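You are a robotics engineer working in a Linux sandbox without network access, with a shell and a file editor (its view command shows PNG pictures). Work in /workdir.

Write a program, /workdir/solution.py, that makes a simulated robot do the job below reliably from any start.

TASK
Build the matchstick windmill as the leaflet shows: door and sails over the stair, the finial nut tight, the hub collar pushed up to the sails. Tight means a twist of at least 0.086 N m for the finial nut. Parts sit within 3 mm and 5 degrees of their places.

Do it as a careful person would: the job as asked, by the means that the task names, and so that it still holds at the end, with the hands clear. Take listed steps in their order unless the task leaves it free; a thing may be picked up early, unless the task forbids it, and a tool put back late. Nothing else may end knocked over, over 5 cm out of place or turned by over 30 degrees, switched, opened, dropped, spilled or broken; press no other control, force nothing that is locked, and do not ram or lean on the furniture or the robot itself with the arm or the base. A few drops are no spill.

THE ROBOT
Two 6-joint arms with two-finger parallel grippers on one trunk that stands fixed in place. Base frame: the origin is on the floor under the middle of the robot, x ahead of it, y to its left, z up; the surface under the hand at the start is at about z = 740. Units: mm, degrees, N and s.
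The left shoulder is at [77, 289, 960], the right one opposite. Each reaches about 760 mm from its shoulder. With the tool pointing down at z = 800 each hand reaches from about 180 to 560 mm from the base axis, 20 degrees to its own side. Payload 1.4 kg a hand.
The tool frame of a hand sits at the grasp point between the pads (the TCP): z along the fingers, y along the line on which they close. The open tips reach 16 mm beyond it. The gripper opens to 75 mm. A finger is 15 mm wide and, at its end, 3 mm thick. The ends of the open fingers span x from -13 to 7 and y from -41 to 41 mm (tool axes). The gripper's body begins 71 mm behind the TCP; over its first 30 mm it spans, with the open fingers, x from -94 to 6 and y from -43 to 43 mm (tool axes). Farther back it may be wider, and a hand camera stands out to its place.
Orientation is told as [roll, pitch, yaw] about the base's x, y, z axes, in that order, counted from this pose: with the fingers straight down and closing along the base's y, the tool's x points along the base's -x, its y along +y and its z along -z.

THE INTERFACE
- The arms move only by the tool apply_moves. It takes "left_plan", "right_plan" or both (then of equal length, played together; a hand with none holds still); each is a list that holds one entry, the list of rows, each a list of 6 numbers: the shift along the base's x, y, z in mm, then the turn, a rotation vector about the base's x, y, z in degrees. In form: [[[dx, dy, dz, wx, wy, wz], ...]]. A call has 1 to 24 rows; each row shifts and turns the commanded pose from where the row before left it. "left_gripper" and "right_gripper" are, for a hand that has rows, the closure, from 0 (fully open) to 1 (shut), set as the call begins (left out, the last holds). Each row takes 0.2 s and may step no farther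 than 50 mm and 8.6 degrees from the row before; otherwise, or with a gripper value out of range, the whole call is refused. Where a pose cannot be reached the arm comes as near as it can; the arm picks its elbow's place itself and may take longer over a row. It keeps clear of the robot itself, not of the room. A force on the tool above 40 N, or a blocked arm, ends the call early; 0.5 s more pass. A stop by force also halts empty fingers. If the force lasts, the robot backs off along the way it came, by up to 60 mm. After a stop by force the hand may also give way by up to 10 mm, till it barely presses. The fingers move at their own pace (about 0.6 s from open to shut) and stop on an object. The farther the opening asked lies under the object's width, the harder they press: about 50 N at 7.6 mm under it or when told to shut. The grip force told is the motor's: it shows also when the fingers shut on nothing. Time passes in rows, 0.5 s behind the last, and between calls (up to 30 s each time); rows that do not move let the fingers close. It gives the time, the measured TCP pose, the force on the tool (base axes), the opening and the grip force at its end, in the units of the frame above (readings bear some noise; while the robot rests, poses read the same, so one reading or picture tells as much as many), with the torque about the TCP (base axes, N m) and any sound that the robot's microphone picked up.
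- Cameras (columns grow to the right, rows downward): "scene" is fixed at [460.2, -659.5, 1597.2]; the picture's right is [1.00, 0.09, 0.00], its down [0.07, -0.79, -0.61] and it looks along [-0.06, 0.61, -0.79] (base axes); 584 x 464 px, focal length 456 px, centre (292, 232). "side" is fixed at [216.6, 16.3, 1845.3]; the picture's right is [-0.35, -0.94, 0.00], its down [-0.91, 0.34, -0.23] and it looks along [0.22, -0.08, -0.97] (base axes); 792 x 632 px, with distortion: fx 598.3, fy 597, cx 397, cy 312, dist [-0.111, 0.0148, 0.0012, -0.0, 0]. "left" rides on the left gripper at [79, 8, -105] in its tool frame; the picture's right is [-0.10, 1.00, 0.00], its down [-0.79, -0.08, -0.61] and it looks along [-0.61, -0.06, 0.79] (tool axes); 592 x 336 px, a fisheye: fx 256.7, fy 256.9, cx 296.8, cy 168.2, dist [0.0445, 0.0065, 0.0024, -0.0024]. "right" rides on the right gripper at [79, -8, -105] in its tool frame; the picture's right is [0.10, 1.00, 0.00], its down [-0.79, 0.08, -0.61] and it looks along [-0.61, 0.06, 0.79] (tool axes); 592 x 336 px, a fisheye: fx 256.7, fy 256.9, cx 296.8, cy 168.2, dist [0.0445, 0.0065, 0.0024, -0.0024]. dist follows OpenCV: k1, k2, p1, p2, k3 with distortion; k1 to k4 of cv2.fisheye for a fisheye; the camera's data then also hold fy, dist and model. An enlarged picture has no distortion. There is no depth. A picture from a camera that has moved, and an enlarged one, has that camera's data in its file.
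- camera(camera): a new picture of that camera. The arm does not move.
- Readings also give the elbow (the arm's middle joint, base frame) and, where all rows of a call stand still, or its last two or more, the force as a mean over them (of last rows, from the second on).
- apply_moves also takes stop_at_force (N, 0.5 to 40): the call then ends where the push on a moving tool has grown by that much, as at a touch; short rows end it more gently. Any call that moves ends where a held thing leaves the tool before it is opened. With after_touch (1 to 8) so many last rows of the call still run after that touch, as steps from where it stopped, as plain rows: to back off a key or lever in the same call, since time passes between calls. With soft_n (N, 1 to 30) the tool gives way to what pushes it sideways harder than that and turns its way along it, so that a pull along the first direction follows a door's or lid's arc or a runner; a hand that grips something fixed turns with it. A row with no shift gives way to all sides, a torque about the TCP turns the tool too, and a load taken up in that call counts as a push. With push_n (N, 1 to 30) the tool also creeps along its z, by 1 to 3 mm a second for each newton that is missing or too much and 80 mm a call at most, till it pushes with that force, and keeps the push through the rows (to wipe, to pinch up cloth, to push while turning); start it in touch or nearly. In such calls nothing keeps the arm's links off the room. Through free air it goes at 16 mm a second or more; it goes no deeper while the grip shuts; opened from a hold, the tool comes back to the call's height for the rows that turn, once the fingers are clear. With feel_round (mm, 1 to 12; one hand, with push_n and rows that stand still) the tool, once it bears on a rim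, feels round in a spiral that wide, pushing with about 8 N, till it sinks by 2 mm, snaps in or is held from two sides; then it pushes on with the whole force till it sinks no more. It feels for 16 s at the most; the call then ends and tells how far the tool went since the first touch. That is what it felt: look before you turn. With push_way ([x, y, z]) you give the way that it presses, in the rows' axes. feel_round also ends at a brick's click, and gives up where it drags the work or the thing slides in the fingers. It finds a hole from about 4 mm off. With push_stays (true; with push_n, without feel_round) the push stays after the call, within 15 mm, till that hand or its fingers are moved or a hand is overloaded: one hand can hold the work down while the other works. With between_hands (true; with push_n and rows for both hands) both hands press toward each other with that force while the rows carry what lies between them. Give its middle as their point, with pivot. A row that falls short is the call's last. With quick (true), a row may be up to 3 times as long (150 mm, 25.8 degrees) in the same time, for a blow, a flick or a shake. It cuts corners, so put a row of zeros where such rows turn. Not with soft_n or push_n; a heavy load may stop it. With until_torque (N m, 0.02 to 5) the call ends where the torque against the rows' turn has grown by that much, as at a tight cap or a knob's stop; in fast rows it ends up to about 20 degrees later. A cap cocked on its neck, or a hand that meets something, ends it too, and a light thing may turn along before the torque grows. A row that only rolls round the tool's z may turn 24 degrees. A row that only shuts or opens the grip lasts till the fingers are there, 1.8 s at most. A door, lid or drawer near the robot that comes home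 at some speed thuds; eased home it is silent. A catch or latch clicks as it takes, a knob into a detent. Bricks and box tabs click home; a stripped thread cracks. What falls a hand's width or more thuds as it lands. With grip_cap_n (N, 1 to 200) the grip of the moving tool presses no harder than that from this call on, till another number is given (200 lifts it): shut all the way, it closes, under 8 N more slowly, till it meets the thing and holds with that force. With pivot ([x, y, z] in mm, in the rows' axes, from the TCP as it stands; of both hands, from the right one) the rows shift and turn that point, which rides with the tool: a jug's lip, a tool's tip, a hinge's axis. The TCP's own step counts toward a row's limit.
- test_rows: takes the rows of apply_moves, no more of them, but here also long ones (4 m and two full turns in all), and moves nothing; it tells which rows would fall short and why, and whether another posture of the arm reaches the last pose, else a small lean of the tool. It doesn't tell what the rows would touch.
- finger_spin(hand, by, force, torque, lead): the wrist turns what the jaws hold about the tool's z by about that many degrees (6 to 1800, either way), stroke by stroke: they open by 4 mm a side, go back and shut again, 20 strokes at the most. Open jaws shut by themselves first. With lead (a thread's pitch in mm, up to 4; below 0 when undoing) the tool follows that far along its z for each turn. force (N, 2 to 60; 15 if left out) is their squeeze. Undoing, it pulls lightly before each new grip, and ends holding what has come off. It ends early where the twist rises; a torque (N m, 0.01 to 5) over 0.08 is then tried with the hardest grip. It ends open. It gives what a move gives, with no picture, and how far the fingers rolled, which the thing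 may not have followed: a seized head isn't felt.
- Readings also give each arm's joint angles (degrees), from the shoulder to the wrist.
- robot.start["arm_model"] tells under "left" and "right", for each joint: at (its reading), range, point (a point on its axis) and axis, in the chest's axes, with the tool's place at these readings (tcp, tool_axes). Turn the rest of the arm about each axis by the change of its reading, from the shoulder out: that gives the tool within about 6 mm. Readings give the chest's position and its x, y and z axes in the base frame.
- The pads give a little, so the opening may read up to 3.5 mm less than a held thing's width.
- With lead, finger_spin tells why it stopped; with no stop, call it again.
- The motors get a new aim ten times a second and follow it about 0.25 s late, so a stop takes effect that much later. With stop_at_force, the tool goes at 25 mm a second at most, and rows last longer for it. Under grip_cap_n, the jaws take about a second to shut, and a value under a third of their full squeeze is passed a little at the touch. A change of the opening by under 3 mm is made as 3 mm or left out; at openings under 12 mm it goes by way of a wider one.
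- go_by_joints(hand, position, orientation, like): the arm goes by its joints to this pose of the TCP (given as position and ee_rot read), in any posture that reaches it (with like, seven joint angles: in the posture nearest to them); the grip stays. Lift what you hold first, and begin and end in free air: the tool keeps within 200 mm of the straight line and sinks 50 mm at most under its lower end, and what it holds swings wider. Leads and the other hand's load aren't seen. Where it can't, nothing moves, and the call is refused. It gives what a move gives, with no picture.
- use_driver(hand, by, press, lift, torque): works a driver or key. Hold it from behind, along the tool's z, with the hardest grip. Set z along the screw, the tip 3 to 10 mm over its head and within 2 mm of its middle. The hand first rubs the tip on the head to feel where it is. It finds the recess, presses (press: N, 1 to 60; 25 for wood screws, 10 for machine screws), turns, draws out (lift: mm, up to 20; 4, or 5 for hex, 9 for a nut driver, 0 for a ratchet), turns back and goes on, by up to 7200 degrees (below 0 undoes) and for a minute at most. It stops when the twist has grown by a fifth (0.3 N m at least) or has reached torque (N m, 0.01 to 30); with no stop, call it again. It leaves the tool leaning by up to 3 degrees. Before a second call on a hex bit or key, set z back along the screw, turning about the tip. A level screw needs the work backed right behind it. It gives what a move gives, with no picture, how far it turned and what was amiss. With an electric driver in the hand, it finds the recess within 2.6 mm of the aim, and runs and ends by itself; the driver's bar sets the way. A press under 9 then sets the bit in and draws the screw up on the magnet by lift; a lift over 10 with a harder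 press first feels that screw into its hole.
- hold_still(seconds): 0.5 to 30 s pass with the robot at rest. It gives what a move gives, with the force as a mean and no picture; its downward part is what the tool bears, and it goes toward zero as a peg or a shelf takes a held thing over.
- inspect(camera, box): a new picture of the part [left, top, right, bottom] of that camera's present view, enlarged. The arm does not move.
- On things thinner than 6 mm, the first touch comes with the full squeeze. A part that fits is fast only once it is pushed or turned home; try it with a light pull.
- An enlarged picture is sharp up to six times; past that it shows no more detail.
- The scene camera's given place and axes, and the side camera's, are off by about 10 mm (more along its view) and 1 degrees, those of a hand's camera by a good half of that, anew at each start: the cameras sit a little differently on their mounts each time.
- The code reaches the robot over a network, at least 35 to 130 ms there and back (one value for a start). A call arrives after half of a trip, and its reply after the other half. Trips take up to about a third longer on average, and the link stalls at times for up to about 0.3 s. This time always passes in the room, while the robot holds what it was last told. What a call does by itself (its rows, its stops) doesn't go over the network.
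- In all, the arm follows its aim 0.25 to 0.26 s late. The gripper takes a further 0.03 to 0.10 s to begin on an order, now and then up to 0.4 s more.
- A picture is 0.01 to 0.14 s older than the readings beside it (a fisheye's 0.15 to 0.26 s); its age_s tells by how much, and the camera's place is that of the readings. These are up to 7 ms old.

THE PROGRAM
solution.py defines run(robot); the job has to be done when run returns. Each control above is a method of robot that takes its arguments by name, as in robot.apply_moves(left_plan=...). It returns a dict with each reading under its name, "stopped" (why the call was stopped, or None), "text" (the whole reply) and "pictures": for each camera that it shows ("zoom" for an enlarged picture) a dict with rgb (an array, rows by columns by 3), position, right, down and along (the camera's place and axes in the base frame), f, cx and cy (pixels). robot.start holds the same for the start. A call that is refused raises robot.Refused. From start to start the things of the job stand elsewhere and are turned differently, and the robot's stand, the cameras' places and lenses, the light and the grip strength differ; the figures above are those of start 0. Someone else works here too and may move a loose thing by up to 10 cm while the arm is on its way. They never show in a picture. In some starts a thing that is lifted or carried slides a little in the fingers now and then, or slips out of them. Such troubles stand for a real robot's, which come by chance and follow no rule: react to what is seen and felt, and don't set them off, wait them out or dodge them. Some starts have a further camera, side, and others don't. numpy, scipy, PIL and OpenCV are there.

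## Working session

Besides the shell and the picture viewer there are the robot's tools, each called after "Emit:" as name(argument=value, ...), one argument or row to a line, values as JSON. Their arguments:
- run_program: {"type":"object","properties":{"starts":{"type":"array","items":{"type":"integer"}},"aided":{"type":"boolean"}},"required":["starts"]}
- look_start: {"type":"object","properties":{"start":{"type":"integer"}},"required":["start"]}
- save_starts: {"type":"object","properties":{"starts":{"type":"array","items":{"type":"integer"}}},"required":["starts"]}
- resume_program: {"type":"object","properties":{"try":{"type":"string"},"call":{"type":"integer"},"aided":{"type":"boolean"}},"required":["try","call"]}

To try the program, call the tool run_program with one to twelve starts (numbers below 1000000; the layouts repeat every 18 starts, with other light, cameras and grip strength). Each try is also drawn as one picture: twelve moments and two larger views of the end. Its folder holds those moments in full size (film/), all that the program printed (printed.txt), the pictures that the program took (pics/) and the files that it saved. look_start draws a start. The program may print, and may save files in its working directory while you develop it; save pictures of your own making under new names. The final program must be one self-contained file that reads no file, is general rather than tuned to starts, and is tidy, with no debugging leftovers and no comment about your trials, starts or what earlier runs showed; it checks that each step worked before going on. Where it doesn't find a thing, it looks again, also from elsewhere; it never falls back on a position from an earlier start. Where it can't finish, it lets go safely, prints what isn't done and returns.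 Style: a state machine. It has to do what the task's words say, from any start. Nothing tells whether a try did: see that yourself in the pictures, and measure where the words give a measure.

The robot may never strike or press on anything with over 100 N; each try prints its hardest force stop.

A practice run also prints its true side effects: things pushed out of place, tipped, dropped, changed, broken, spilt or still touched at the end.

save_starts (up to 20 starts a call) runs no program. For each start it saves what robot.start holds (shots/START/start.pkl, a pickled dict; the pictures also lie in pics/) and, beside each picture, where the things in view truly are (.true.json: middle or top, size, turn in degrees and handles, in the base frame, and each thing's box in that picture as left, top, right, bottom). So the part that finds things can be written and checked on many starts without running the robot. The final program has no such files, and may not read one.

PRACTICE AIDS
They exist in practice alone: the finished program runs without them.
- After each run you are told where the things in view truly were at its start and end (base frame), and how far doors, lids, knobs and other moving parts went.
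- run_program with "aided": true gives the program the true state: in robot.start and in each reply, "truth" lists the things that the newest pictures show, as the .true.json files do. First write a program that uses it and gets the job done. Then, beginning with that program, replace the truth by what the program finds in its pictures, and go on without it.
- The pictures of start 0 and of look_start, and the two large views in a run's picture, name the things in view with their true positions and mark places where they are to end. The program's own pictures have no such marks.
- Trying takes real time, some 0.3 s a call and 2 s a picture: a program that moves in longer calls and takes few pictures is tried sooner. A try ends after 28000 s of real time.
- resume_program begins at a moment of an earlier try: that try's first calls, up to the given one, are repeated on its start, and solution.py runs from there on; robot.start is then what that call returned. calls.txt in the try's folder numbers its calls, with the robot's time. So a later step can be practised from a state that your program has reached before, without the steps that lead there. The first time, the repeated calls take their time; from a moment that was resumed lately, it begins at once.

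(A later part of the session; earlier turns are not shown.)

```bash
cd /workdir && cat src/h_scene.py
```

```text
from g_hand import *

# ----------------------------------------------------------------------------
# The scene: what stands where, and how the hands get round it
# ----------------------------------------------------------------------------

MAT_HEIGHT = 752.0
NEW_POSTURE = 12.0      # how many degrees the joints may turn before a camera's place has to be found anew
GROUND_ON_BOARD = shift(15, 0, 0)
TOWER_ON_GROUND = np.array([10.0, 0.0, 12.0])
MAT_COLOUR = np.array(SHADES[MAT][1]) / np.mean(SHADES[MAT][1])


def surroundings_solids():
    """Room to keep out of, from the board's middle: the leaflet behind it, the tools to its right."""
    leaflet = [(x + 0.35 * (z + 12), y, z) for x in (180, 500) for y in (-285, 230) for z in (-12, 330)]
    return [(np.array(leaflet, float), OTHER), box((48, 174), (-690, -478), (-12, 10), OTHER),
            box((-185, 35), (-700, -535), (-12, 110), OTHER)]


class Scene:
    """Both hands and all that is known to stand on the table."""

    def __init__(self, robot):
        self.robot = robot
        self.hands = [Hand(robot, name) for name in SIDES]
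        self.board = Body(Shape(board_solids(), 8), shift(450, 100, MAT_HEIGHT))
        self.ground = Body(Shape(ground_solids(), 3), None)
        self.ground.built = True
        self.holders = Body(Shape(holder_solids(), 4), None)
        self.surroundings = Body(Shape(surroundings_solids(), 200), None)
        self.unseen = Body(Shape([box(700, 1400, (-12, 140), OTHER)], 200), None)
        self.keep_out = [self.surroundings, self.unseen]
        self.set_board(self.board.pose)
        self.parts = []

    def set_board(self, at):
        self.board.pose = self.holders.pose = self.surroundings.pose = self.unseen.pose = at
        self.ground.pose = at @ GROUND_ON_BOARD

    def standing(self, without=()):
        """The bodies that are known and not in a hand."""
        held = [hand.load.part for hand in self.hands if hand.load]
        parts = [part for part in self.parts if part.pose is not None and part not in held]
        return [body for body in [self.board, self.ground, self.holders] + parts if body not in without]

    def presumed(self, without=()):
        """Parts that are not seen in their holders or on their seats, but might be there."""
        parts = [part for part in self.parts if part not in without]
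        return ([Body(p.shape, self.board.pose @ p.holder) for p in parts if p.holder is not None and not p.in_holder]
                + [Body(p.shape, p.goal()) for p in parts if p.pose is None and p.handled and p.guide.built])

    def obstacles(self, without=()):
        return self.standing([self.board, *without]) + self.presumed(without)

    def built_on(self, body):
        return [part for part in self.parts if part.built and part.parent is body]

    def move(self, body, at):
        """Notes a new pose of the ground or a part; what is built on it goes along."""
        for part in self.built_on(body) if body.pose is not None else ():
            self.move(part, at @ inv(body.pose) @ part.pose)
        body.pose = at

    def twist(self, angle):
        """A turn about the tower's axis."""
        return about(apply(self.ground.pose, TOWER_ON_GROUND), turn(Z, angle))

    def lean(self, push, height):
        """The tilt of the tower that shifts what is at a height by a level push."""
        foot = apply(self.ground.pose, TOWER_ON_GROUND) + 25 * unit(push)
        return about(foot, expm(np.cross(Z, push) / (height - foot[2])))

    def other(self, hand):
        return self.hands[self.hands[0] is hand]

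    # Getting about

    def room(self, hand, tools, opening=None, carried=None, without=(), enough=25.0, brush=0.0):
        """How far the arm keeps from everything at some tool poses; the tips may come nearer the mat by brush."""
        opening = hand.opening if opening is None else opening
        balls = gripper_balls(opening)
        if carried is not None:
            balls = np.vstack([balls, carried])
        centres, radii = link_balls(hand.side, tools)
        centres = np.concatenate([centres, apply(tools, balls[:, :3])], 1)
        tips = np.r_[0 * radii, (balls[:, 2] > 5) * (balls[:, 3] == 0) * brush]
        radii = np.r_[radii, balls[:, 3]]
        return np.min([clearance(centres, radii, self.obstacles(without) + self.keep_out, enough),
                       clearance(centres, radii - tips, [self.board], enough),
                       body_room(hand.side, hand.model.joints(tools, rounds=0), opening)], 0)

    def arm_balls(self, hand, tools):
        balls = np.vstack([BODY_BALLS[[0, 3, 12, 15, 16, 18, -1]] + [0, 0, 0, 10], (-10, 0, -20, 55)])
        centres, radii = link_balls(hand.side, tools)
        return np.concatenate([centres, apply(tools, balls[:, :3])], -2), np.r_[radii, balls[:, 3]]

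    def room_between_arms(self, hand, tools, other_tool=None):
        other = self.other(hand)
        theirs, their_radii = self.arm_balls(other, other.tool if other_tool is None else other_tool)
        ours, radii = self.arm_balls(hand, tools)
        return (norm(ours[:, :, None] - theirs) - radii[:, None] - their_radii).min((1, 2))

    def route(self, hand, goal, opening):
        """Corners, in joint readings, of a way to a pose that keeps clear of everything."""
        start, end = hand.q, hand.model.joints(goal)
        carried = shape_balls(hand.load.part.shape, hand.load.pose) if hand.load else None

        def room_at(qs):
            tools = hand.model.true(np.array(qs))
            return np.minimum(self.room(hand, tools, opening, carried), self.room_between_arms(hand, tools))

        end_rooms = room_at([start, end])

        def free(a, b, margin):
            qs = np.vstack([a, joint_line(hand.side, a, b, min(margin + 4, 16))])
            away = [norm(forward(hand.side, qs)[:, :3, 3] - forward(hand.side, q)[:3, 3]) for q in (start, end)]
            needed = np.minimum(margin, np.minimum(*(r - 1.5 + 0.1 * d for r, d in zip(end_rooms, away))))
            return (room_at(qs[::4]) > needed[::4]).all() and (room_at(qs) > needed).all()

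        def raised(tool, up, back):
            inward = unit((shoulder(hand.side) - tool[:3, 3]) * [1, 1, 0])
            q = hand.model.joints(shift(up * Z + back * inward) @ tool)
            return np.clip(q, LOWEST + np.radians([4, 4, 18, 4, 4, 4]), HIGHEST - 4 * DEG)

        detours = [(0, 0), (30, 0), (60, 20), (0, 60), (110, 30), (50, 110), (170, 60), (130, 150), (240, 130)]
        rest = hand.model.joints(self.rest_pose(hand))
        for margin in (20, 10, 4):
            if free(start, end, margin):
                return [end]
            outs, ins = ([(norm(d), q) for d in detours for q in [raised(tool, *d) if any(d) else own]
                          if free(own, q, margin)] for tool, own in ((hand.tool, start), (goal, end)))
            for (_, a), (_, b) in sorted(itertools.product(outs, ins), key=lambda p: p[0][0] + p[1][0]):
                if free(a, b, margin):
                    return [a, b, end]
            a, b = (next((q for _, q in ways if free(q, rest, margin)), None) for ways in (outs, ins))
            if a is not None and b is not None:
                return [a, rest, b, end]
        raise NoWay(f"the {hand.name} arm finds no free way")

    def travel(self, hand, goal, opening=None):
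        """Takes a hand to a pose through free air, slowing toward the end; its fingers may be set on the way."""
        path = [hand.q]
        for corner in self.route(hand, goal, opening):
            if norm(corner - path[-1]) > 1e-6:
                path.extend(joint_line(hand.side, path[-1], corner, 26 if hand.load else 36))
        if opening is not None:
            hand.grip(opening)
        if len(path) > 1:
            hand.follow(path[1:-1] + [path[-1] + share * (path[-2] - path[-1]) for share in (0.4, 0.12, 0)])
        if not hand.in_step:
            hand.reset()

    def try_travel(self, hand, goal):
        """Travels to a pose if it is within reach and free; tells whether it was."""
        if slack(hand.model.joints(goal)) > 3 and min(self.room(hand, goal[None])[0],
                                                      self.room_between_arms(hand, goal[None])[0]) > 10:
            with contextlib.suppress(NoWay):
                self.travel(hand, goal)
                return True
        return False

    def rest_pose(self, hand):
        return pose(tool_axes(hand.side * 25 * DEG, 10 * DEG), (235, hand.side * 400, 1010))

    def park(self, hand):
        if norm(gap(hand.tool, self.rest_pose(hand))[:3]) > 30:
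            self.travel(hand, self.rest_pose(hand))

    def aimed(self, hand, point, distance, rot, off_axis=20.0):
        """The tool pose with axes rot that shows a point, from a distance, beside the fingers."""
        sight = hand.mount[:3, :3] @ [0, -np.sin(off_axis * DEG), np.cos(off_axis * DEG)]
        return pose(rot, point - (rot @ (distance * sight + hand.mount[:3, 3])[..., None])[..., 0])

    def viewpoints(self, hand, point, distances):
        """Tool poses within reach that show a point, and the camera's lines of sight."""
        heading, lean, roll, distance = np.stack(np.meshgrid(
            np.radians(np.arange(-75, 76, 15)), np.radians(np.arange(0, 61, 15)), np.radians([-60, -30, 0, 30, 60]),
            distances)).reshape(4, -1)
        tools = self.aimed(hand, point, distance[:, None], tool_axes(hand.bearing(point) + heading, lean, roll))
        q = hand.model.joints(tools, rounds=0)
        tools = tools[(slack(q) > 8) & (body_room(hand.side, q) > 22) & (tools[:, 2, 3] > MAT_HEIGHT + 60)]
        return tools, point - (tools @ hand.mount)[:, :3, 3]

    def go_to_best(self, hand, tools, costs, points, subjects=()):
        """Takes a hand to the cheapest of some viewpoints that is free, where hiding some points costs more."""
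        joints = hand.model.joints(tools, rounds=0)
        costs = costs + norm(joints - hand.q) / 8
        order = np.argsort(costs)
        order = order[self.room_between_arms(hand, tools[order]) > 35][:400]
        screens, ranked = self.standing([self.board, *subjects]) + self.other(hand).outline(), []
        for batch in np.split(order, range(20, len(order), 20)) if len(order) else ():
            if len(ranked) > 5 and costs[batch[0]] > min(ranked)[0]:
                break
            for k in batch[self.room(hand, tools[batch]) > 22]:
                eye = (tools[k] @ hand.mount)[:3, 3]
                depth = cast(eye, unit(points - eye), screens + hand.arm(joints[k])[:3])[0]
                ranked.append((costs[k] + 6 * np.mean(depth < norm(points - eye) - 3), k))
        for _, k in sorted(ranked)[:12]:
            with contextlib.suppress(NoWay):
                return self.travel(hand, tools[k])
        raise NoWay(f"the {hand.name} hand finds no place to look from")

    def look_along(self, hand, point, radius, sight, distance=380):
        """Takes a view of a patch of the table, as nearly as may be along a line of sight."""
        tools, sights = self.viewpoints(hand, point, (distance, distance + 50))
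        ring = point + 0.8 * radius * turn(Z, np.arange(8) * 45 * DEG)[:, 0]
        costs = 4 * norm(unit(sights) - unit(sight)) + norm(sights) / 300
        self.go_to_best(hand, tools, costs, np.vstack([point, ring]), [self.ground, self.holders])
        return self.look(hand, point, radius)

    def face(self, hand, points, subjects, distances, aside):
        """Puts a hand where its camera sees some points from the front, by an angle toward its own side."""
        tools, sights = self.viewpoints(hand, points.mean(0), distances)
        wanted = turn(Z, -hand.side * aside) @ (0.87, 0, -0.5)
        self.go_to_best(hand, tools, 4 * norm(unit(sights) - wanted) + norm(sights) / 300, points, subjects)

    def watch(self, hand, points, subjects, sweep=()):
        """Puts a hand where its camera sees some points across the line of sight of the other hand's.

        It keeps clear of the poses through which the other hand is going to sweep.
        """
        other, middle = self.other(hand), points.mean(0)
        theirs = unit(middle - (other.tool @ other.mount)[:3, 3])
        tools, sights = self.viewpoints(hand, middle, (230, 290, 360))
        costs = (unit(sights) @ theirs) ** 2 * 3 + norm(sights) / 300 + (unit(sights)[:, 2] + 0.42) ** 2 * 8
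        for tool in sweep:
            clear = self.room_between_arms(hand, tools, tool) > 35
            tools, costs = tools[clear], costs[clear]
        self.go_to_best(hand, tools, costs, points, subjects)

    # Looking

    def bodies(self, without=()):
        """All parts and fixtures where they are, held ones too."""
        held = [Body(h.load.part.shape, h.tool @ h.load.pose) for h in self.hands
                if h.load and h.load.part not in without]
        return self.standing(without) + held

    def look(self, hand, point, radius, strained=False):
        """A view of a ball in the room, with the camera's place checked against the mat or else the mill.

        An arm that presses on something is bent beyond its readings, so nothing is learnt from it.
        """
        view = self.picture(hand, point, radius)
        if self.place_camera(hand, view, learn=not strained):
            return view
        if not strained and hand.model.strayed(hand.q) > NEW_POSTURE:
            self.locate(hand)
        strayed = np.inf if strained else hand.model.strayed(hand.q)
        view.pose, lever = hand.tool @ view.mount, hand.tool[:3, :3] @ view.mount[:3, 3]
        doubt = (3 + min(strayed, 10)) * ArmModel.SCATTER
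        view.doubt = carried(doubt + 2 * (strayed > NEW_POSTURE) * hand.model.uncertainty(hand.q, hand.play), lever)
        if strayed > NEW_POSTURE and not strained and self.place_by_mill(view, view.doubt):
            hand.model.correct(hand.q, hand.play, view.tool)
        view.screens[0].pose = view.tool
        return view

    def place_by_mill(self, view, doubt):
        """Moves a view's camera to where the built parts say it is; tells whether they do."""
        built, expected = [part for part in self.parts if part.built], view.pose
        fit = fit_camera(view, doubt, None, built + [self.ground], self.bodies(built + [self.ground]), 6)
        note('bymill', fit, gap(expected @ inv(view.mount), view.tool))  #dev
        if fit.share > 0.5 and fit.count > 40:
            return True
        view.pose = expected
        return False

    def adopt(self, hands, views):
        """Takes over for the arms' models where a fit has put their cameras."""
        for hand, view in zip(hands, views):
            hand.model.correct(hand.q, hand.play, view.tool)

    def picture(self, hand, point, radius):
        view = hand.picture(point, radius)
        view.screens += self.other(hand).outline()
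        return view

    def locate(self, hand, reach=2.0):
        """Checks a camera's place from a wide picture of the mat where it sees the most of it."""
        camera = hand.tool @ hand.mount
        points = apply(self.board.pose, Grid.PIECES[::7, 2:])
        sights = points - camera[:3, 3]
        local = unit(sights) @ camera[:3, :3]
        shown = (local[:, 2] > 0.5) & (np.abs(local[:, 1]) < 0.55) & (unit(sights)[:, 2] < -0.35)
        screens = self.bodies([self.board]) + [hand.gripper()] + hand.arm()[:3] + self.other(hand).outline()
        shown[shown] = cast(camera[:3, 3], unit(sights[shown]), screens)[3] < 0
        if shown.sum() < 10:
            return False
        near = (local[shown] @ local[shown].T > np.cos(24 * DEG)) / norm(sights[shown]) ** 2
        middle = np.average(points[shown], 0, near[near.sum(1).argmax()])
        return self.place_camera(hand, self.picture(hand, middle, 0.5 * norm(middle - camera[:3, 3])), reach)

    def place_camera(self, hand, view, reach=2.0, learn=True):
        """Moves a view's camera to where the mat says it is, and teaches the arm's model that."""
        tool, others = hand.tool, self.bodies([self.board, self.ground])
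        lever, expected = view.pose[:3, 3] - tool[:3, 3], view.pose
        doubt, fits = carried(hand.model.uncertainty(hand.q, hand.play), lever), []
        for widening, distance in ((2 if learn else 8, reach), (40, max(reach, 8))):
            if not fits or fits[0][0].share < 0.72 and fits[0][0].expected > 100 and len(hand.model.sightings) > 2:
                view.pose = expected
                fits.append((fit_camera(view, widening * doubt, self.board, [self.ground], others, distance), widening))
        fit, widening = max(fits, key=lambda option: option[0].count - option[1] / 4)
        view.fit = fit  #dev
        if fit.share < 0.65 or fit.count < 100:
            view.pose = expected
            return False
        view.pose, view.doubt = fit.pose, widening * doubt
        if learn:
            self.balance(hand, view, others + [self.ground])
            hand.model.learn(hand.q, hand.play, view.tool, carried(fit.doubt, -lever))
        view.doubt = np.linalg.inv(np.linalg.inv(fit.doubt) / 4 + np.linalg.inv(view.doubt))
        view.screens[0].pose = view.tool
        return True

    def balance(self, hand, view, others):
        """Sets the camera's colour gains so that the mat has its known colour."""
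        uv = np.stack(np.meshgrid(*(np.linspace(20, n - 20, 16) for n in view.size)), -1).reshape(-1, 2)
        uv = uv[view.cast(uv, [self.board] + others + view.screens)[1] == MAT]
        if len(uv) > 40:
            rgb = sample(cv2.blur(np.float32(view.rgb), (7, 7)), uv)
            seen = np.median(rgb / (rgb.mean(1, keepdims=True) + 1), 0)
            hand.gain = hand.gain * np.clip(MAT_COLOUR / seen * seen.mean(), 0.9, 1.1) ** 0.5

    def measure_mount(self, hand):
        """Finds how the camera sits on the hand from a picture of the open fingers."""
        view = hand.picture(apply(hand.tool, (0, 0, 0)), 72)
        view.pose, view.screens = view.mount, []
        shape = Shape(finger_solids(hand.opening)[:4], 1.5)
        view.screens = [Body(Shape([box((-94, 8), 130, (-100, -42), BLACK)], 200), np.eye(4))]
        fit = fit_shape(shape, np.eye(4), spread(8, 0.5), [view], [], 9)
        if fit.share > 0.45:
            hand.mount_error, hand.mount_known = inv(fit.pose) @ hand.mount_error, True
        return fit

    def ground_in(self, view):
        """The outline in a view of the green ground and, roughly, its middle in the room; or None."""
        red, green, blue = np.moveaxis(cv2.GaussianBlur(np.float32(view.rgb), (0, 0), 2), 2, 0)
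        green = (green > 1.06 * np.maximum(red, blue) + 2).astype(np.uint8)
        best, least = None, 0.55
        for outline in cv2.findContours(green, cv2.RETR_EXTERNAL, cv2.CHAIN_APPROX_NONE)[0]:
            outline = outline[:, 0].astype(float)
            if len(outline) > 80 and view.shows(outline).all():
                flat = view.on_plane(outline, MAT_HEIGHT + GROUND_SIZE[2])[:, :2].astype(np.float32)
                middle, sides, _ = cv2.minAreaRect(flat)
                unlike = (np.abs(np.log((np.sort(sides) + 1) / GROUND_SIZE[1::-1])).max()
                          + 1 - cv2.contourArea(flat) / (np.prod(sides) + 1))
                if unlike < least:
                    best, least = (outline, np.r_[middle, MAT_HEIGHT + GROUND_SIZE[2]]), unlike
        return best

    def views_of_ground(self, hand):
        """Looks for the ground, first where the board is taken to be and then all round."""
        for aside in ((0, 0), (0, 160), (0, -160), (-110, 0), (90, 0), (-110, 200), (-110, -200)):
            point = self.ground.pose[:3, 3] + (*aside, 0)
            tool = self.aimed(hand, point, 380, tool_axes(hand.bearing(point), 15 * DEG), 18)
            if self.try_travel(hand, tool):
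                if not hand.mount_known:
                    self.measure_mount(hand)
                found = self.ground_in(hand.picture(point, 330))
                view = found and hand.picture(found[1], 170)
                if view and (found := self.ground_in(view)):
                    yield view, *found

    def align_with_ground(self, hand, view, outline):
        """Moves a view's camera, within its doubt, until an outline in it lies on the ground's."""
        start, top = view.pose, self.ground.pose[:3, 3] + GROUND_SIZE * Z
        lever = start[:3, 3] - hand.tool[:3, 3]
        root = np.linalg.cholesky(carried(hand.model.uncertainty(hand.q, hand.play), lever))

        def misses(x):
            view.pose = moved(start, root @ x)
            flat = view.on_plane(outline[::len(outline) // 60], top[2]) - top
            return np.r_[(np.abs(flat) - GROUND_SIZE / 2)[:, :2].max(1) / 5, x]

        misses(least_squares(misses, np.zeros(6), loss="soft_l1").x)
        view.screens[0].pose = view.tool

    def calibrate(self, hand):
        """Ties a hand's readings to the board, from pictures of the ground taken in several postures."""
        for view, outline, middle in self.views_of_ground(hand):
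            if hand is self.hands[0]:
                self.set_board(shift(*middle[:2], MAT_HEIGHT) @ inv(GROUND_ON_BOARD))
            self.align_with_ground(hand, view, outline)
            if self.place_camera(hand, view, 10):
                break
        else:
            raise Trouble(f"the {hand.name} camera does not find the ground")
        point = self.ground.pose[:3, 3] + GROUND_SIZE * Z
        for aside, lean, roll in ((0, 20, 0), (0, 40, 0), (30, 35, 0), (-30, 35, 0), (0, 30, 50), (0, 30, -50)):
            axes = tool_axes(hand.bearing(point) + aside * DEG, lean * DEG, roll * DEG)
            if self.try_travel(hand, self.aimed(hand, point, 330, axes)):
                self.place_camera(hand, self.picture(hand, point, 120), 6)
```

```bash
cd /workdir && cat src/d_kit.py src/m_screw.py; cat dev/plans.sh dev/t11.py
```

```text
from c_shapes import *

# ----------------------------------------------------------------------------
# The kit. Each part is described as it stands in the finished mill, whose front faces -x.
# ----------------------------------------------------------------------------

BOARD_SIZE, BOARD_THICKNESS = np.array([300.0, 840.0]), 12.0
GROUND_SIZE = np.array([136.0, 116.0, 12.0])


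def peg(z, width=16.0, height=11.0, at=(0, 0)):
    return stack(4, [(z, width), (z + height - 1, width), (z + height, width - 2)], WOOD, at)


def socket(width=16.5, at=(0, 0)):
    return stack(4, [(-0.1, width), (1, width)], DARK, at)


def panel(low, high, width, zs, material, quarter=0):
    """A thin panel on a wall of a tier that tapers from width low to width high."""
    corners = [(-(low + (high - low) * z / 30) / 2 - depth, y, z)
               for y in (-width / 2, width / 2) for z in zs for depth in (0.1, -0.5)]
    return np.array(corners) @ turn(Z, quarter * 90 * DEG).T, material


def door_tier_solids():
    return [stack(8, [(0, 60), (30, 55)], BROWN), peg(30), socket(),
            panel(60, 55, 13.5, (11.3, 28.5), WHITE)]


def tier_solids(low, band):
    high, between = low - 5, low - 5 * 21.7 / 30
    return [stack(8, [(0, low), (21.7, between)], WOOD), stack(8, [(21.7, between), (30, high)], band),
            peg(30), socket()] + [panel(low, high, 6.5, (7, 17), DARK, k) for k in range(4)]


def gallery_solids():
    return [stack(8, [(0, 84), (5, 84)], BROWN), stack(8, [(5, 49), (18, 49)], BROWN), peg(18), socket()]


def stair_solids():
    return [box((-16, 16), 24, (0, 4.2), WOOD), box((-8, 16), 24, (4.2, 8.6), WOOD),
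            box((0, 16), 24, (8.6, 13), WOOD), socket(9.5, (8, 0))]


def head_solids():
    return [box((-30, 45), 40, (0, 26), WOOD), peg(26, 15, 8.6), socket(),
            stack(12, [(34.6, 5.5), (57.5, 5.5)], STEEL), box((26, 41), 5.3, (25, 26.1), DARK),
            box((-30.1, -29), 8.4, (11.2, 19.6), DARK)]


def roof_solids():
    return [stack(4, [(0, 44), (9, 44), (22, 18)], RED), box(6.5, 6.5, (21, 22.1), DARK), socket(15.5)]


def nut_solids():
    ball = [(18 + 5.2 * np.sin(a), 10.4 * np.cos(a)) for a in np.radians([-70, -35, 0, 30])]
    return [stack(20, [(0, 17.8), (12, 17.8)], BRASS), stack(12, ball + [(25.3, 1)], BRASS),
            stack(12, [(-0.1, 6), (1, 6)], DARK)]


def vane_solids():
    outline = [(-7.5, 13), (8, 13), (26.5, 27), (26.5, 53), (-7.5, 39)]
    return [(np.array([(x, y, z) for x, z in outline for y in (-2.5, 2.5)], float), WOOD),
            box(15, 5, (0, 13), WOOD)]


def shaft_solids():
    return placed(LAID, [stack(4, [(-45.5, 6), (-44.5, 8), (18, 8), (19, 6)], WOOD),
                         stack(4, [(-16, 16), (0, 16)], BROWN)])


def sail_solids(colour):
    solids = [box(7, 23.5, 23.5, colour), box(7.2, 9.3, 9.3, DARK), box(5, 132, 4.3, colour)]
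    for sign in (-1, 1):
        solids.append(box(2, (sign * 21.3, sign * 65.9), 23.6, WHITE))
        for y in np.linspace(22.4, 64.8, 5):
            solids.append(box(3.5, (sign * y - 1.2, sign * y + 1.2), 24, colour))
    return solids


def collar_solids():
    return placed(LAID, [stack(8, [(-6, 22), (6, 22)], GREEN)]) + [box(12.2, 8.4, 8.4, DARK)]


def ground_solids():
    solids = [box(*GROUND_SIZE[:2], (0, 12), GREEN), peg(12, at=(10, 0)), peg(12, 9, 7, at=(-30, 0))]
    for sign in (-1, 1):
        solids += [box((sign * 68.5, sign * 77.5), 82, (0, 8), BEECH),
                   box(96, (sign * 58.5, sign * 67.5), (0, 8), BEECH)]
    return solids


def board_solids():
    """The board with its mat, and the table round it; the origin is the middle of the mat."""
    return [box(*BOARD_SIZE, (-0.1, 0), MAT), box(*BOARD_SIZE, (-BOARD_THICKNESS, -0.1), RIM),
            box(900, 2000, (-40, -BOARD_THICKNESS), TABLE)]


def holder_solids():
    """The blocks on the board in which the sails and the vane come."""
    return [box((-109.4, -90.6), (-293.7, -256.3), (0, 26), BEECH),
            box((46, 74.4), (-374.4, -355.6), (0, 13), BEECH),
            box((-25, -18.5), (-285, -265), (0, 11.6), BEECH),
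            box((-11, -4.5), (-285, -265), (0, 11.6), BEECH)]


# A finger's sections in the tool's frame, from its tip back: z, least x, inner and outer face.
FINGER = [(16, -6.9, 0.05, 2.6), (-9.8, -27.7, 0.75, 7.0), (-45.8, -64.2, 3.8, 21.7), (-62, -64.2, 3.8, 21.7)]
PALM = box((-96, 8), 92, (-200, -58), BLACK)


def finger_solids(opening):
    return [(np.array([(x, sign * (opening / 2 + y), z) for z, back, inner, outer in pair
                       for x in (back, 6) for y in (inner, outer)]), BLACK)
            for pair in itertools.pairwise(FINGER) for sign in (-1, 1)]
from l_work import *

# ----------------------------------------------------------------------------
# The finial nut, and the twist that tightening it leaves in the tower
# ----------------------------------------------------------------------------

TIGHT = 0.17            # the torque at which the hand stops, in N m, well over what is asked
NUT_WIDTH, NUT_OPENING = 17.8, 36.0
MILL_DOUBT = spread([2, 2, 0.7], [1, 1, 4])


def nut_tool(base, heading, lean):
    """The tool's poses that grip the upright nut from some headings."""
    rot = tool_axes(heading, lean)
    return pose(rot, base + 2 * turn(Z, heading)[..., 0] + (3 + 6 * np.sin(lean)) * Z - FINGER[0][0] * rot[..., 2])


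class Screwer(Fitter):
    """Also screws the nut on."""

    def start_thread(self, hand):
        """Turns the held nut, which rests on its screw, into the thread."""
        nut = hand.load.part
        for _ in range(3):
            at = hand.tool @ hand.load.pose
            upright = aligning(at[:3, 2], nut.parent.pose[:3, 2]) @ at[:3, :3]
            tool = pose(upright, nut.goal(min(nut.miss(at)[0], 6.5) - 2)[:3, 3]) @ inv(hand.load.pose)
            turns = [about(nut.goal()[:3, 3], turn(Z, a)) for a in np.linspace(0, nut.twist / 3, 9)[1:]]
            hand.follow(hand.joints_along(np.array(turns) @ tool))
        nut.pose = hand.tool @ hand.load.pose

    def stroke(self, nut):
        """The hand, lean and headings for the longest stroke that the arms can make round the nut."""
        headings, options = np.radians(np.arange(170, -171, -4.0)), []
        for hand, lean in itertools.product(self.scene.hands, np.radians([25, 32, 40, 48, 56])):
            tools = nut_tool(nut.pose[:3, 3], headings, lean)
            q = hand.model.joints(tools, rounds=0)
            free = (slack(q) > 8) & (q[:, 2] > 55 * DEG)
            if free.any():
                free[free] = self.scene.room(hand, tools[free], NUT_OPENING, without=[nut], enough=8) > 0
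            for run in np.split(np.arange(len(free)), np.flatnonzero(np.diff(free)) + 1):
                if free[run[0]] and len(run) > 5:
                    spare = max(len(run) - 27, 0)
                    run = run[spare // 2:][:27]
                    stretch = max(85 - q[run, 2].mean() / DEG, 0)
                    options.append((len(run) - abs(lean / DEG - 36) / 4 - stretch / 4, hand, lean, headings[run]))
        if not options:
            raise NoWay("no hand can turn the finial nut")
        return max(options, key=lambda option: option[0])[1:]

    def watch_nut(self, watcher, nut):
        """Follows the nut and the mill from the watching camera; tells how far the nut has yet to go."""
        views = [self.scene.look(watcher, nut.parent.pose[:3, 3] + 25 * Z, 75)]
        fits = self.fit_joint(nut, nut.pose, views, 4)
        if min(fits[nut].share, fits[nut.parent].share) < 0.35:
            raise Trouble("the finial nut is not seen on its screw")
        self.take_over(nut, fits)
        self.scene.adopt([watcher], views)
        short = nut.miss(nut.pose)[0]
        nut.pose = nut.goal(short)
        return short

    def twist(self, hand, nut, lean, headings, force, torque):
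        """One stroke; tells whether the nut withstood the torque."""
        self.close_on(hand, nut, NUT_WIDTH, force)
        try:
            hand.follow(hand.joints_along(nut_tool(nut.pose[:3, 3], headings[1:], lean)), until_torque=torque)
            withstood = False
        except Stopped as stop:
            withstood = "torque" in str(stop)
            hand.reset()
        note('stroke', force, withstood, hand.reply[f"{hand.name}_moment"])  #dev
        hand.grip(NUT_OPENING)
        reached = np.arctan2(hand.tool[1, 2], hand.tool[0, 2])
        back = np.linspace(reached, headings[0], int(abs(headings[0] - reached) / (7 * DEG)) + 2)[1:]
        hand.follow(hand.joints_along(nut_tool(nut.pose[:3, 3], back, lean)))
        return withstood

    def screw_down(self, nut):
        """Turns the nut down its thread, stroke by stroke, and tightens it."""
        scene, (hand, lean, headings) = self.scene, self.stroke(nut)
        watcher, first = scene.other(hand), nut_tool(nut.pose[:3, 3], headings[0], lean)
        note('strokes', hand.name, lean / DEG, headings[0] / DEG, headings[-1] / DEG)  #dev
        scene.park(watcher)
        scene.travel(hand, first @ shift(0, 0, -30), NUT_OPENING)
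        sweep = nut_tool(nut.pose[:3, 3], headings[::4], lean)
        scene.watch(watcher, apply(nut.pose, nut.skin.samples[:12]), [nut], sweep)
        scene.look(hand, nut.centre, 60)
        shorts = [self.watch_nut(watcher, nut)]
        hand.glide(nut_tool(nut.pose[:3, 3], headings[0], lean), 4)
        while True:
            withstood = any(self.twist(hand, nut, lean, headings, 12, 0.1) for _ in range(3))
            shorts.append(self.watch_nut(watcher, nut))
            note('nut', shorts[-1], withstood)  #dev
            if shorts[-1] < 1 and withstood:
                break
            if len(shorts) > 6 and shorts[-1] > shorts[-7] - 0.8:
                raise Trouble("the finial nut does not run down its thread")
        held = [False]
        while not all(held[-2:]):
            if len(held) > 8:
                raise Trouble("the finial nut does not get tight")
            held.append(self.twist(hand, nut, lean, headings, GRIP_FORCE, TIGHT))
        hand.back_off(30)

    # The whole mill

    def find_again(self, part, views):
        """Looks for a built part where it was, and else within the play of its seat."""
        guesses, fits = [part.pose] + [self.scene.twist(angle * DEG) @ part.goal() for angle in (0, -5, 5)], []
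        for at in guesses:
            fits.append(fit_shape(part.shape, at, MILL_DOUBT, views, self.scene.standing([part]), 4))
            if fits[0].share > 0.7 or fits[0].expected < 15:
                break
        best = max(fits, key=lambda fit: fit.share + 0.05 * (fit is fits[0]))
        part.pose = best.pose if best.share > 0.35 else part.pose

    def survey_mill(self, hands, strained=False):
        """Fits all built parts from where some hands are; gives the parts that are not seen in their places."""
        scene, built = self.scene, [part for part in self.scene.parts if part.built]
        top = max(part.centre[2] + part.shape.radius for part in built)
        middle = np.r_[scene.ground.pose[:2, 3], (top + MAT_HEIGHT) / 2]
        views = [scene.look(hand, middle, (top - MAT_HEIGHT) / 2 + 25, strained and hand is hands[0]) for hand in hands]
        for part in built:
            self.find_again(part, views)
        fits = fit_together([Guess(part.shape, part.pose, MILL_DOUBT) for part in built], views, scene.standing(built), 2.5)
        note('mill', built, fits, views)  #dev
        for part, fit in zip(built, fits):
            if fit.share > 0.3:
                part.pose = fit.pose
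        if not strained:
            scene.adopt(hands, views)
        return [part for part, fit in zip(built, fits) if fit.share <= 0.3 and fit.expected > 15]

    def face_mill(self):
        """Puts both cameras where they see the whole mill."""
        scene, built = self.scene, [part for part in self.scene.parts if part.built]
        points = np.array([part.centre for part in built] + [scene.ground.pose[:3, 3]])
        for hand in scene.hands:
            scene.park(hand)
        for hand in scene.hands:
            scene.face(hand, points, built, (300, 360, 420), self.finder.random.uniform(42, 58) * DEG)

    def next_twist(self, tower, tolerance=1.1):
        """The turn of the tower's top that takes its lowest part that is turned too far toward its place."""
        yaws = np.array([gap(part.place(), part.pose)[5] for part in tower])
        note('yaws', yaws / DEG)  #dev
        wrong = np.abs(yaws) > np.radians([2.2 + tolerance] * (len(tower) - 1) + [tolerance])
        return -yaws[wrong.argmax()] if wrong.any() else 0.0

    def straighten(self, tower, handle):
        """Turns the tower's parts back into line. Each joint has some play, and the upper ones give first."""
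        scene = self.scene
        axis, yaw = tower[-1].pose[:3, 3], gap(tower[-1].place(), tower[-1].pose)[5]
        motions = [about(axis, turn(Z, -share * yaw - beyond * np.sign(yaw) * DEG))
                   for share, beyond in ((0.5, 0), (1, 0), (1, min(abs(yaw) / DEG, 10)))]
        move = Planner(scene, handle).in_place(motions)
        hand, watcher = move.hand, scene.other(move.hand)
        scene.park(watcher)
        scene.travel(hand, handle.pose @ move.grasp.tool @ shift(0, 0, -BACK_OFF), move.pick_opening)
        scene.watch(watcher, np.array([part.centre for part in tower]), tower,
                    [motion @ handle.pose @ move.grasp.tool for motion in motions])
        self.survey_mill([hand, watcher])
        self.reach_in(hand, handle.pose @ move.grasp.tool)
        self.close_on(hand, handle, move.grasp.width, 12)
        held = inv(hand.tool) @ handle.pose
        for _ in range(14):
            angle = np.clip(self.next_twist(tower), -7 * DEG, 7 * DEG)
            if not angle:
                break
            hand.glide(about(axis, turn(Z, angle)) @ pose(handle.pose[:3, :3], axis + handle.seat[:3, 3]) @ inv(held), 3)
            scene.move(tower[-1], about(axis, turn(Z, angle)) @ tower[-1].pose)
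            self.survey_mill([hand, watcher], strained=True)
        hand.grip(move.leave_opening)
        hand.back_off(BACK_OFF)
        self.survey_mill([hand, watcher])
export OMP_NUM_THREADS=1 OPENBLAS_NUM_THREADS=1; cd /workdir
python3 dev/t11.py 0 2 3 4 5 6 9 12 14 > tmp/o1.txt 2>&1 & python3 dev/t11.py 1 7 8 10 11 13 15 16 17 > tmp/o2.txt 2>&1; wait; tail -q -n +3 tmp/o1.txt tmp/o2.txt | sort -n
from truth import *
import pickle,time
class R: pass
t=time.time(); r=R(); r.start=pickle.load(open('shots/0/start.pkl','rb')); S=Scene(r); S.parts=make_parts(S.ground); S.keep_out=[S.surroundings]; print(time.time()-t)
print([(p.name,len(p.grasps),[round(t/DEG) for _,t in p.rests]) for p in S.parts])
for i in map(int,sys.argv[1:] or range(18)):
    T=things(i); B=board_of(T); S.set_board(shift(*B,752)); Q=poses(T,B,S.parts); t=time.time(); out=[]
    for p in S.parts: p.pose=Q.get(p.name); p.built=False; p.in_holder=p.holder is not None
    for p in S.parts:
        if p.pose is None: out.append(p.name[:4]+':?')
        else:
          try:
            pl=Planner(S,p); m=pl.to_seat(); lean=np.arccos(-(m.target@m.grasp.tool)[2,2])/DEG
            (len(pl.legs)>1 or pl.cost>12) and out.append('%s:%s%.0f'%(p.name[:4],''.join('LR'[h] for _,h,_ in pl.legs),pl.cost-REGRASP_COST*(len(pl.legs)-1)))
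          except Trouble as e: out.append(p.name[:4]+':FAIL')
        p.pose=p.goal(); p.built=True; p.in_holder=False
    print(i,B,'%.0fs'%(time.time()-t),' '.join(out))
```

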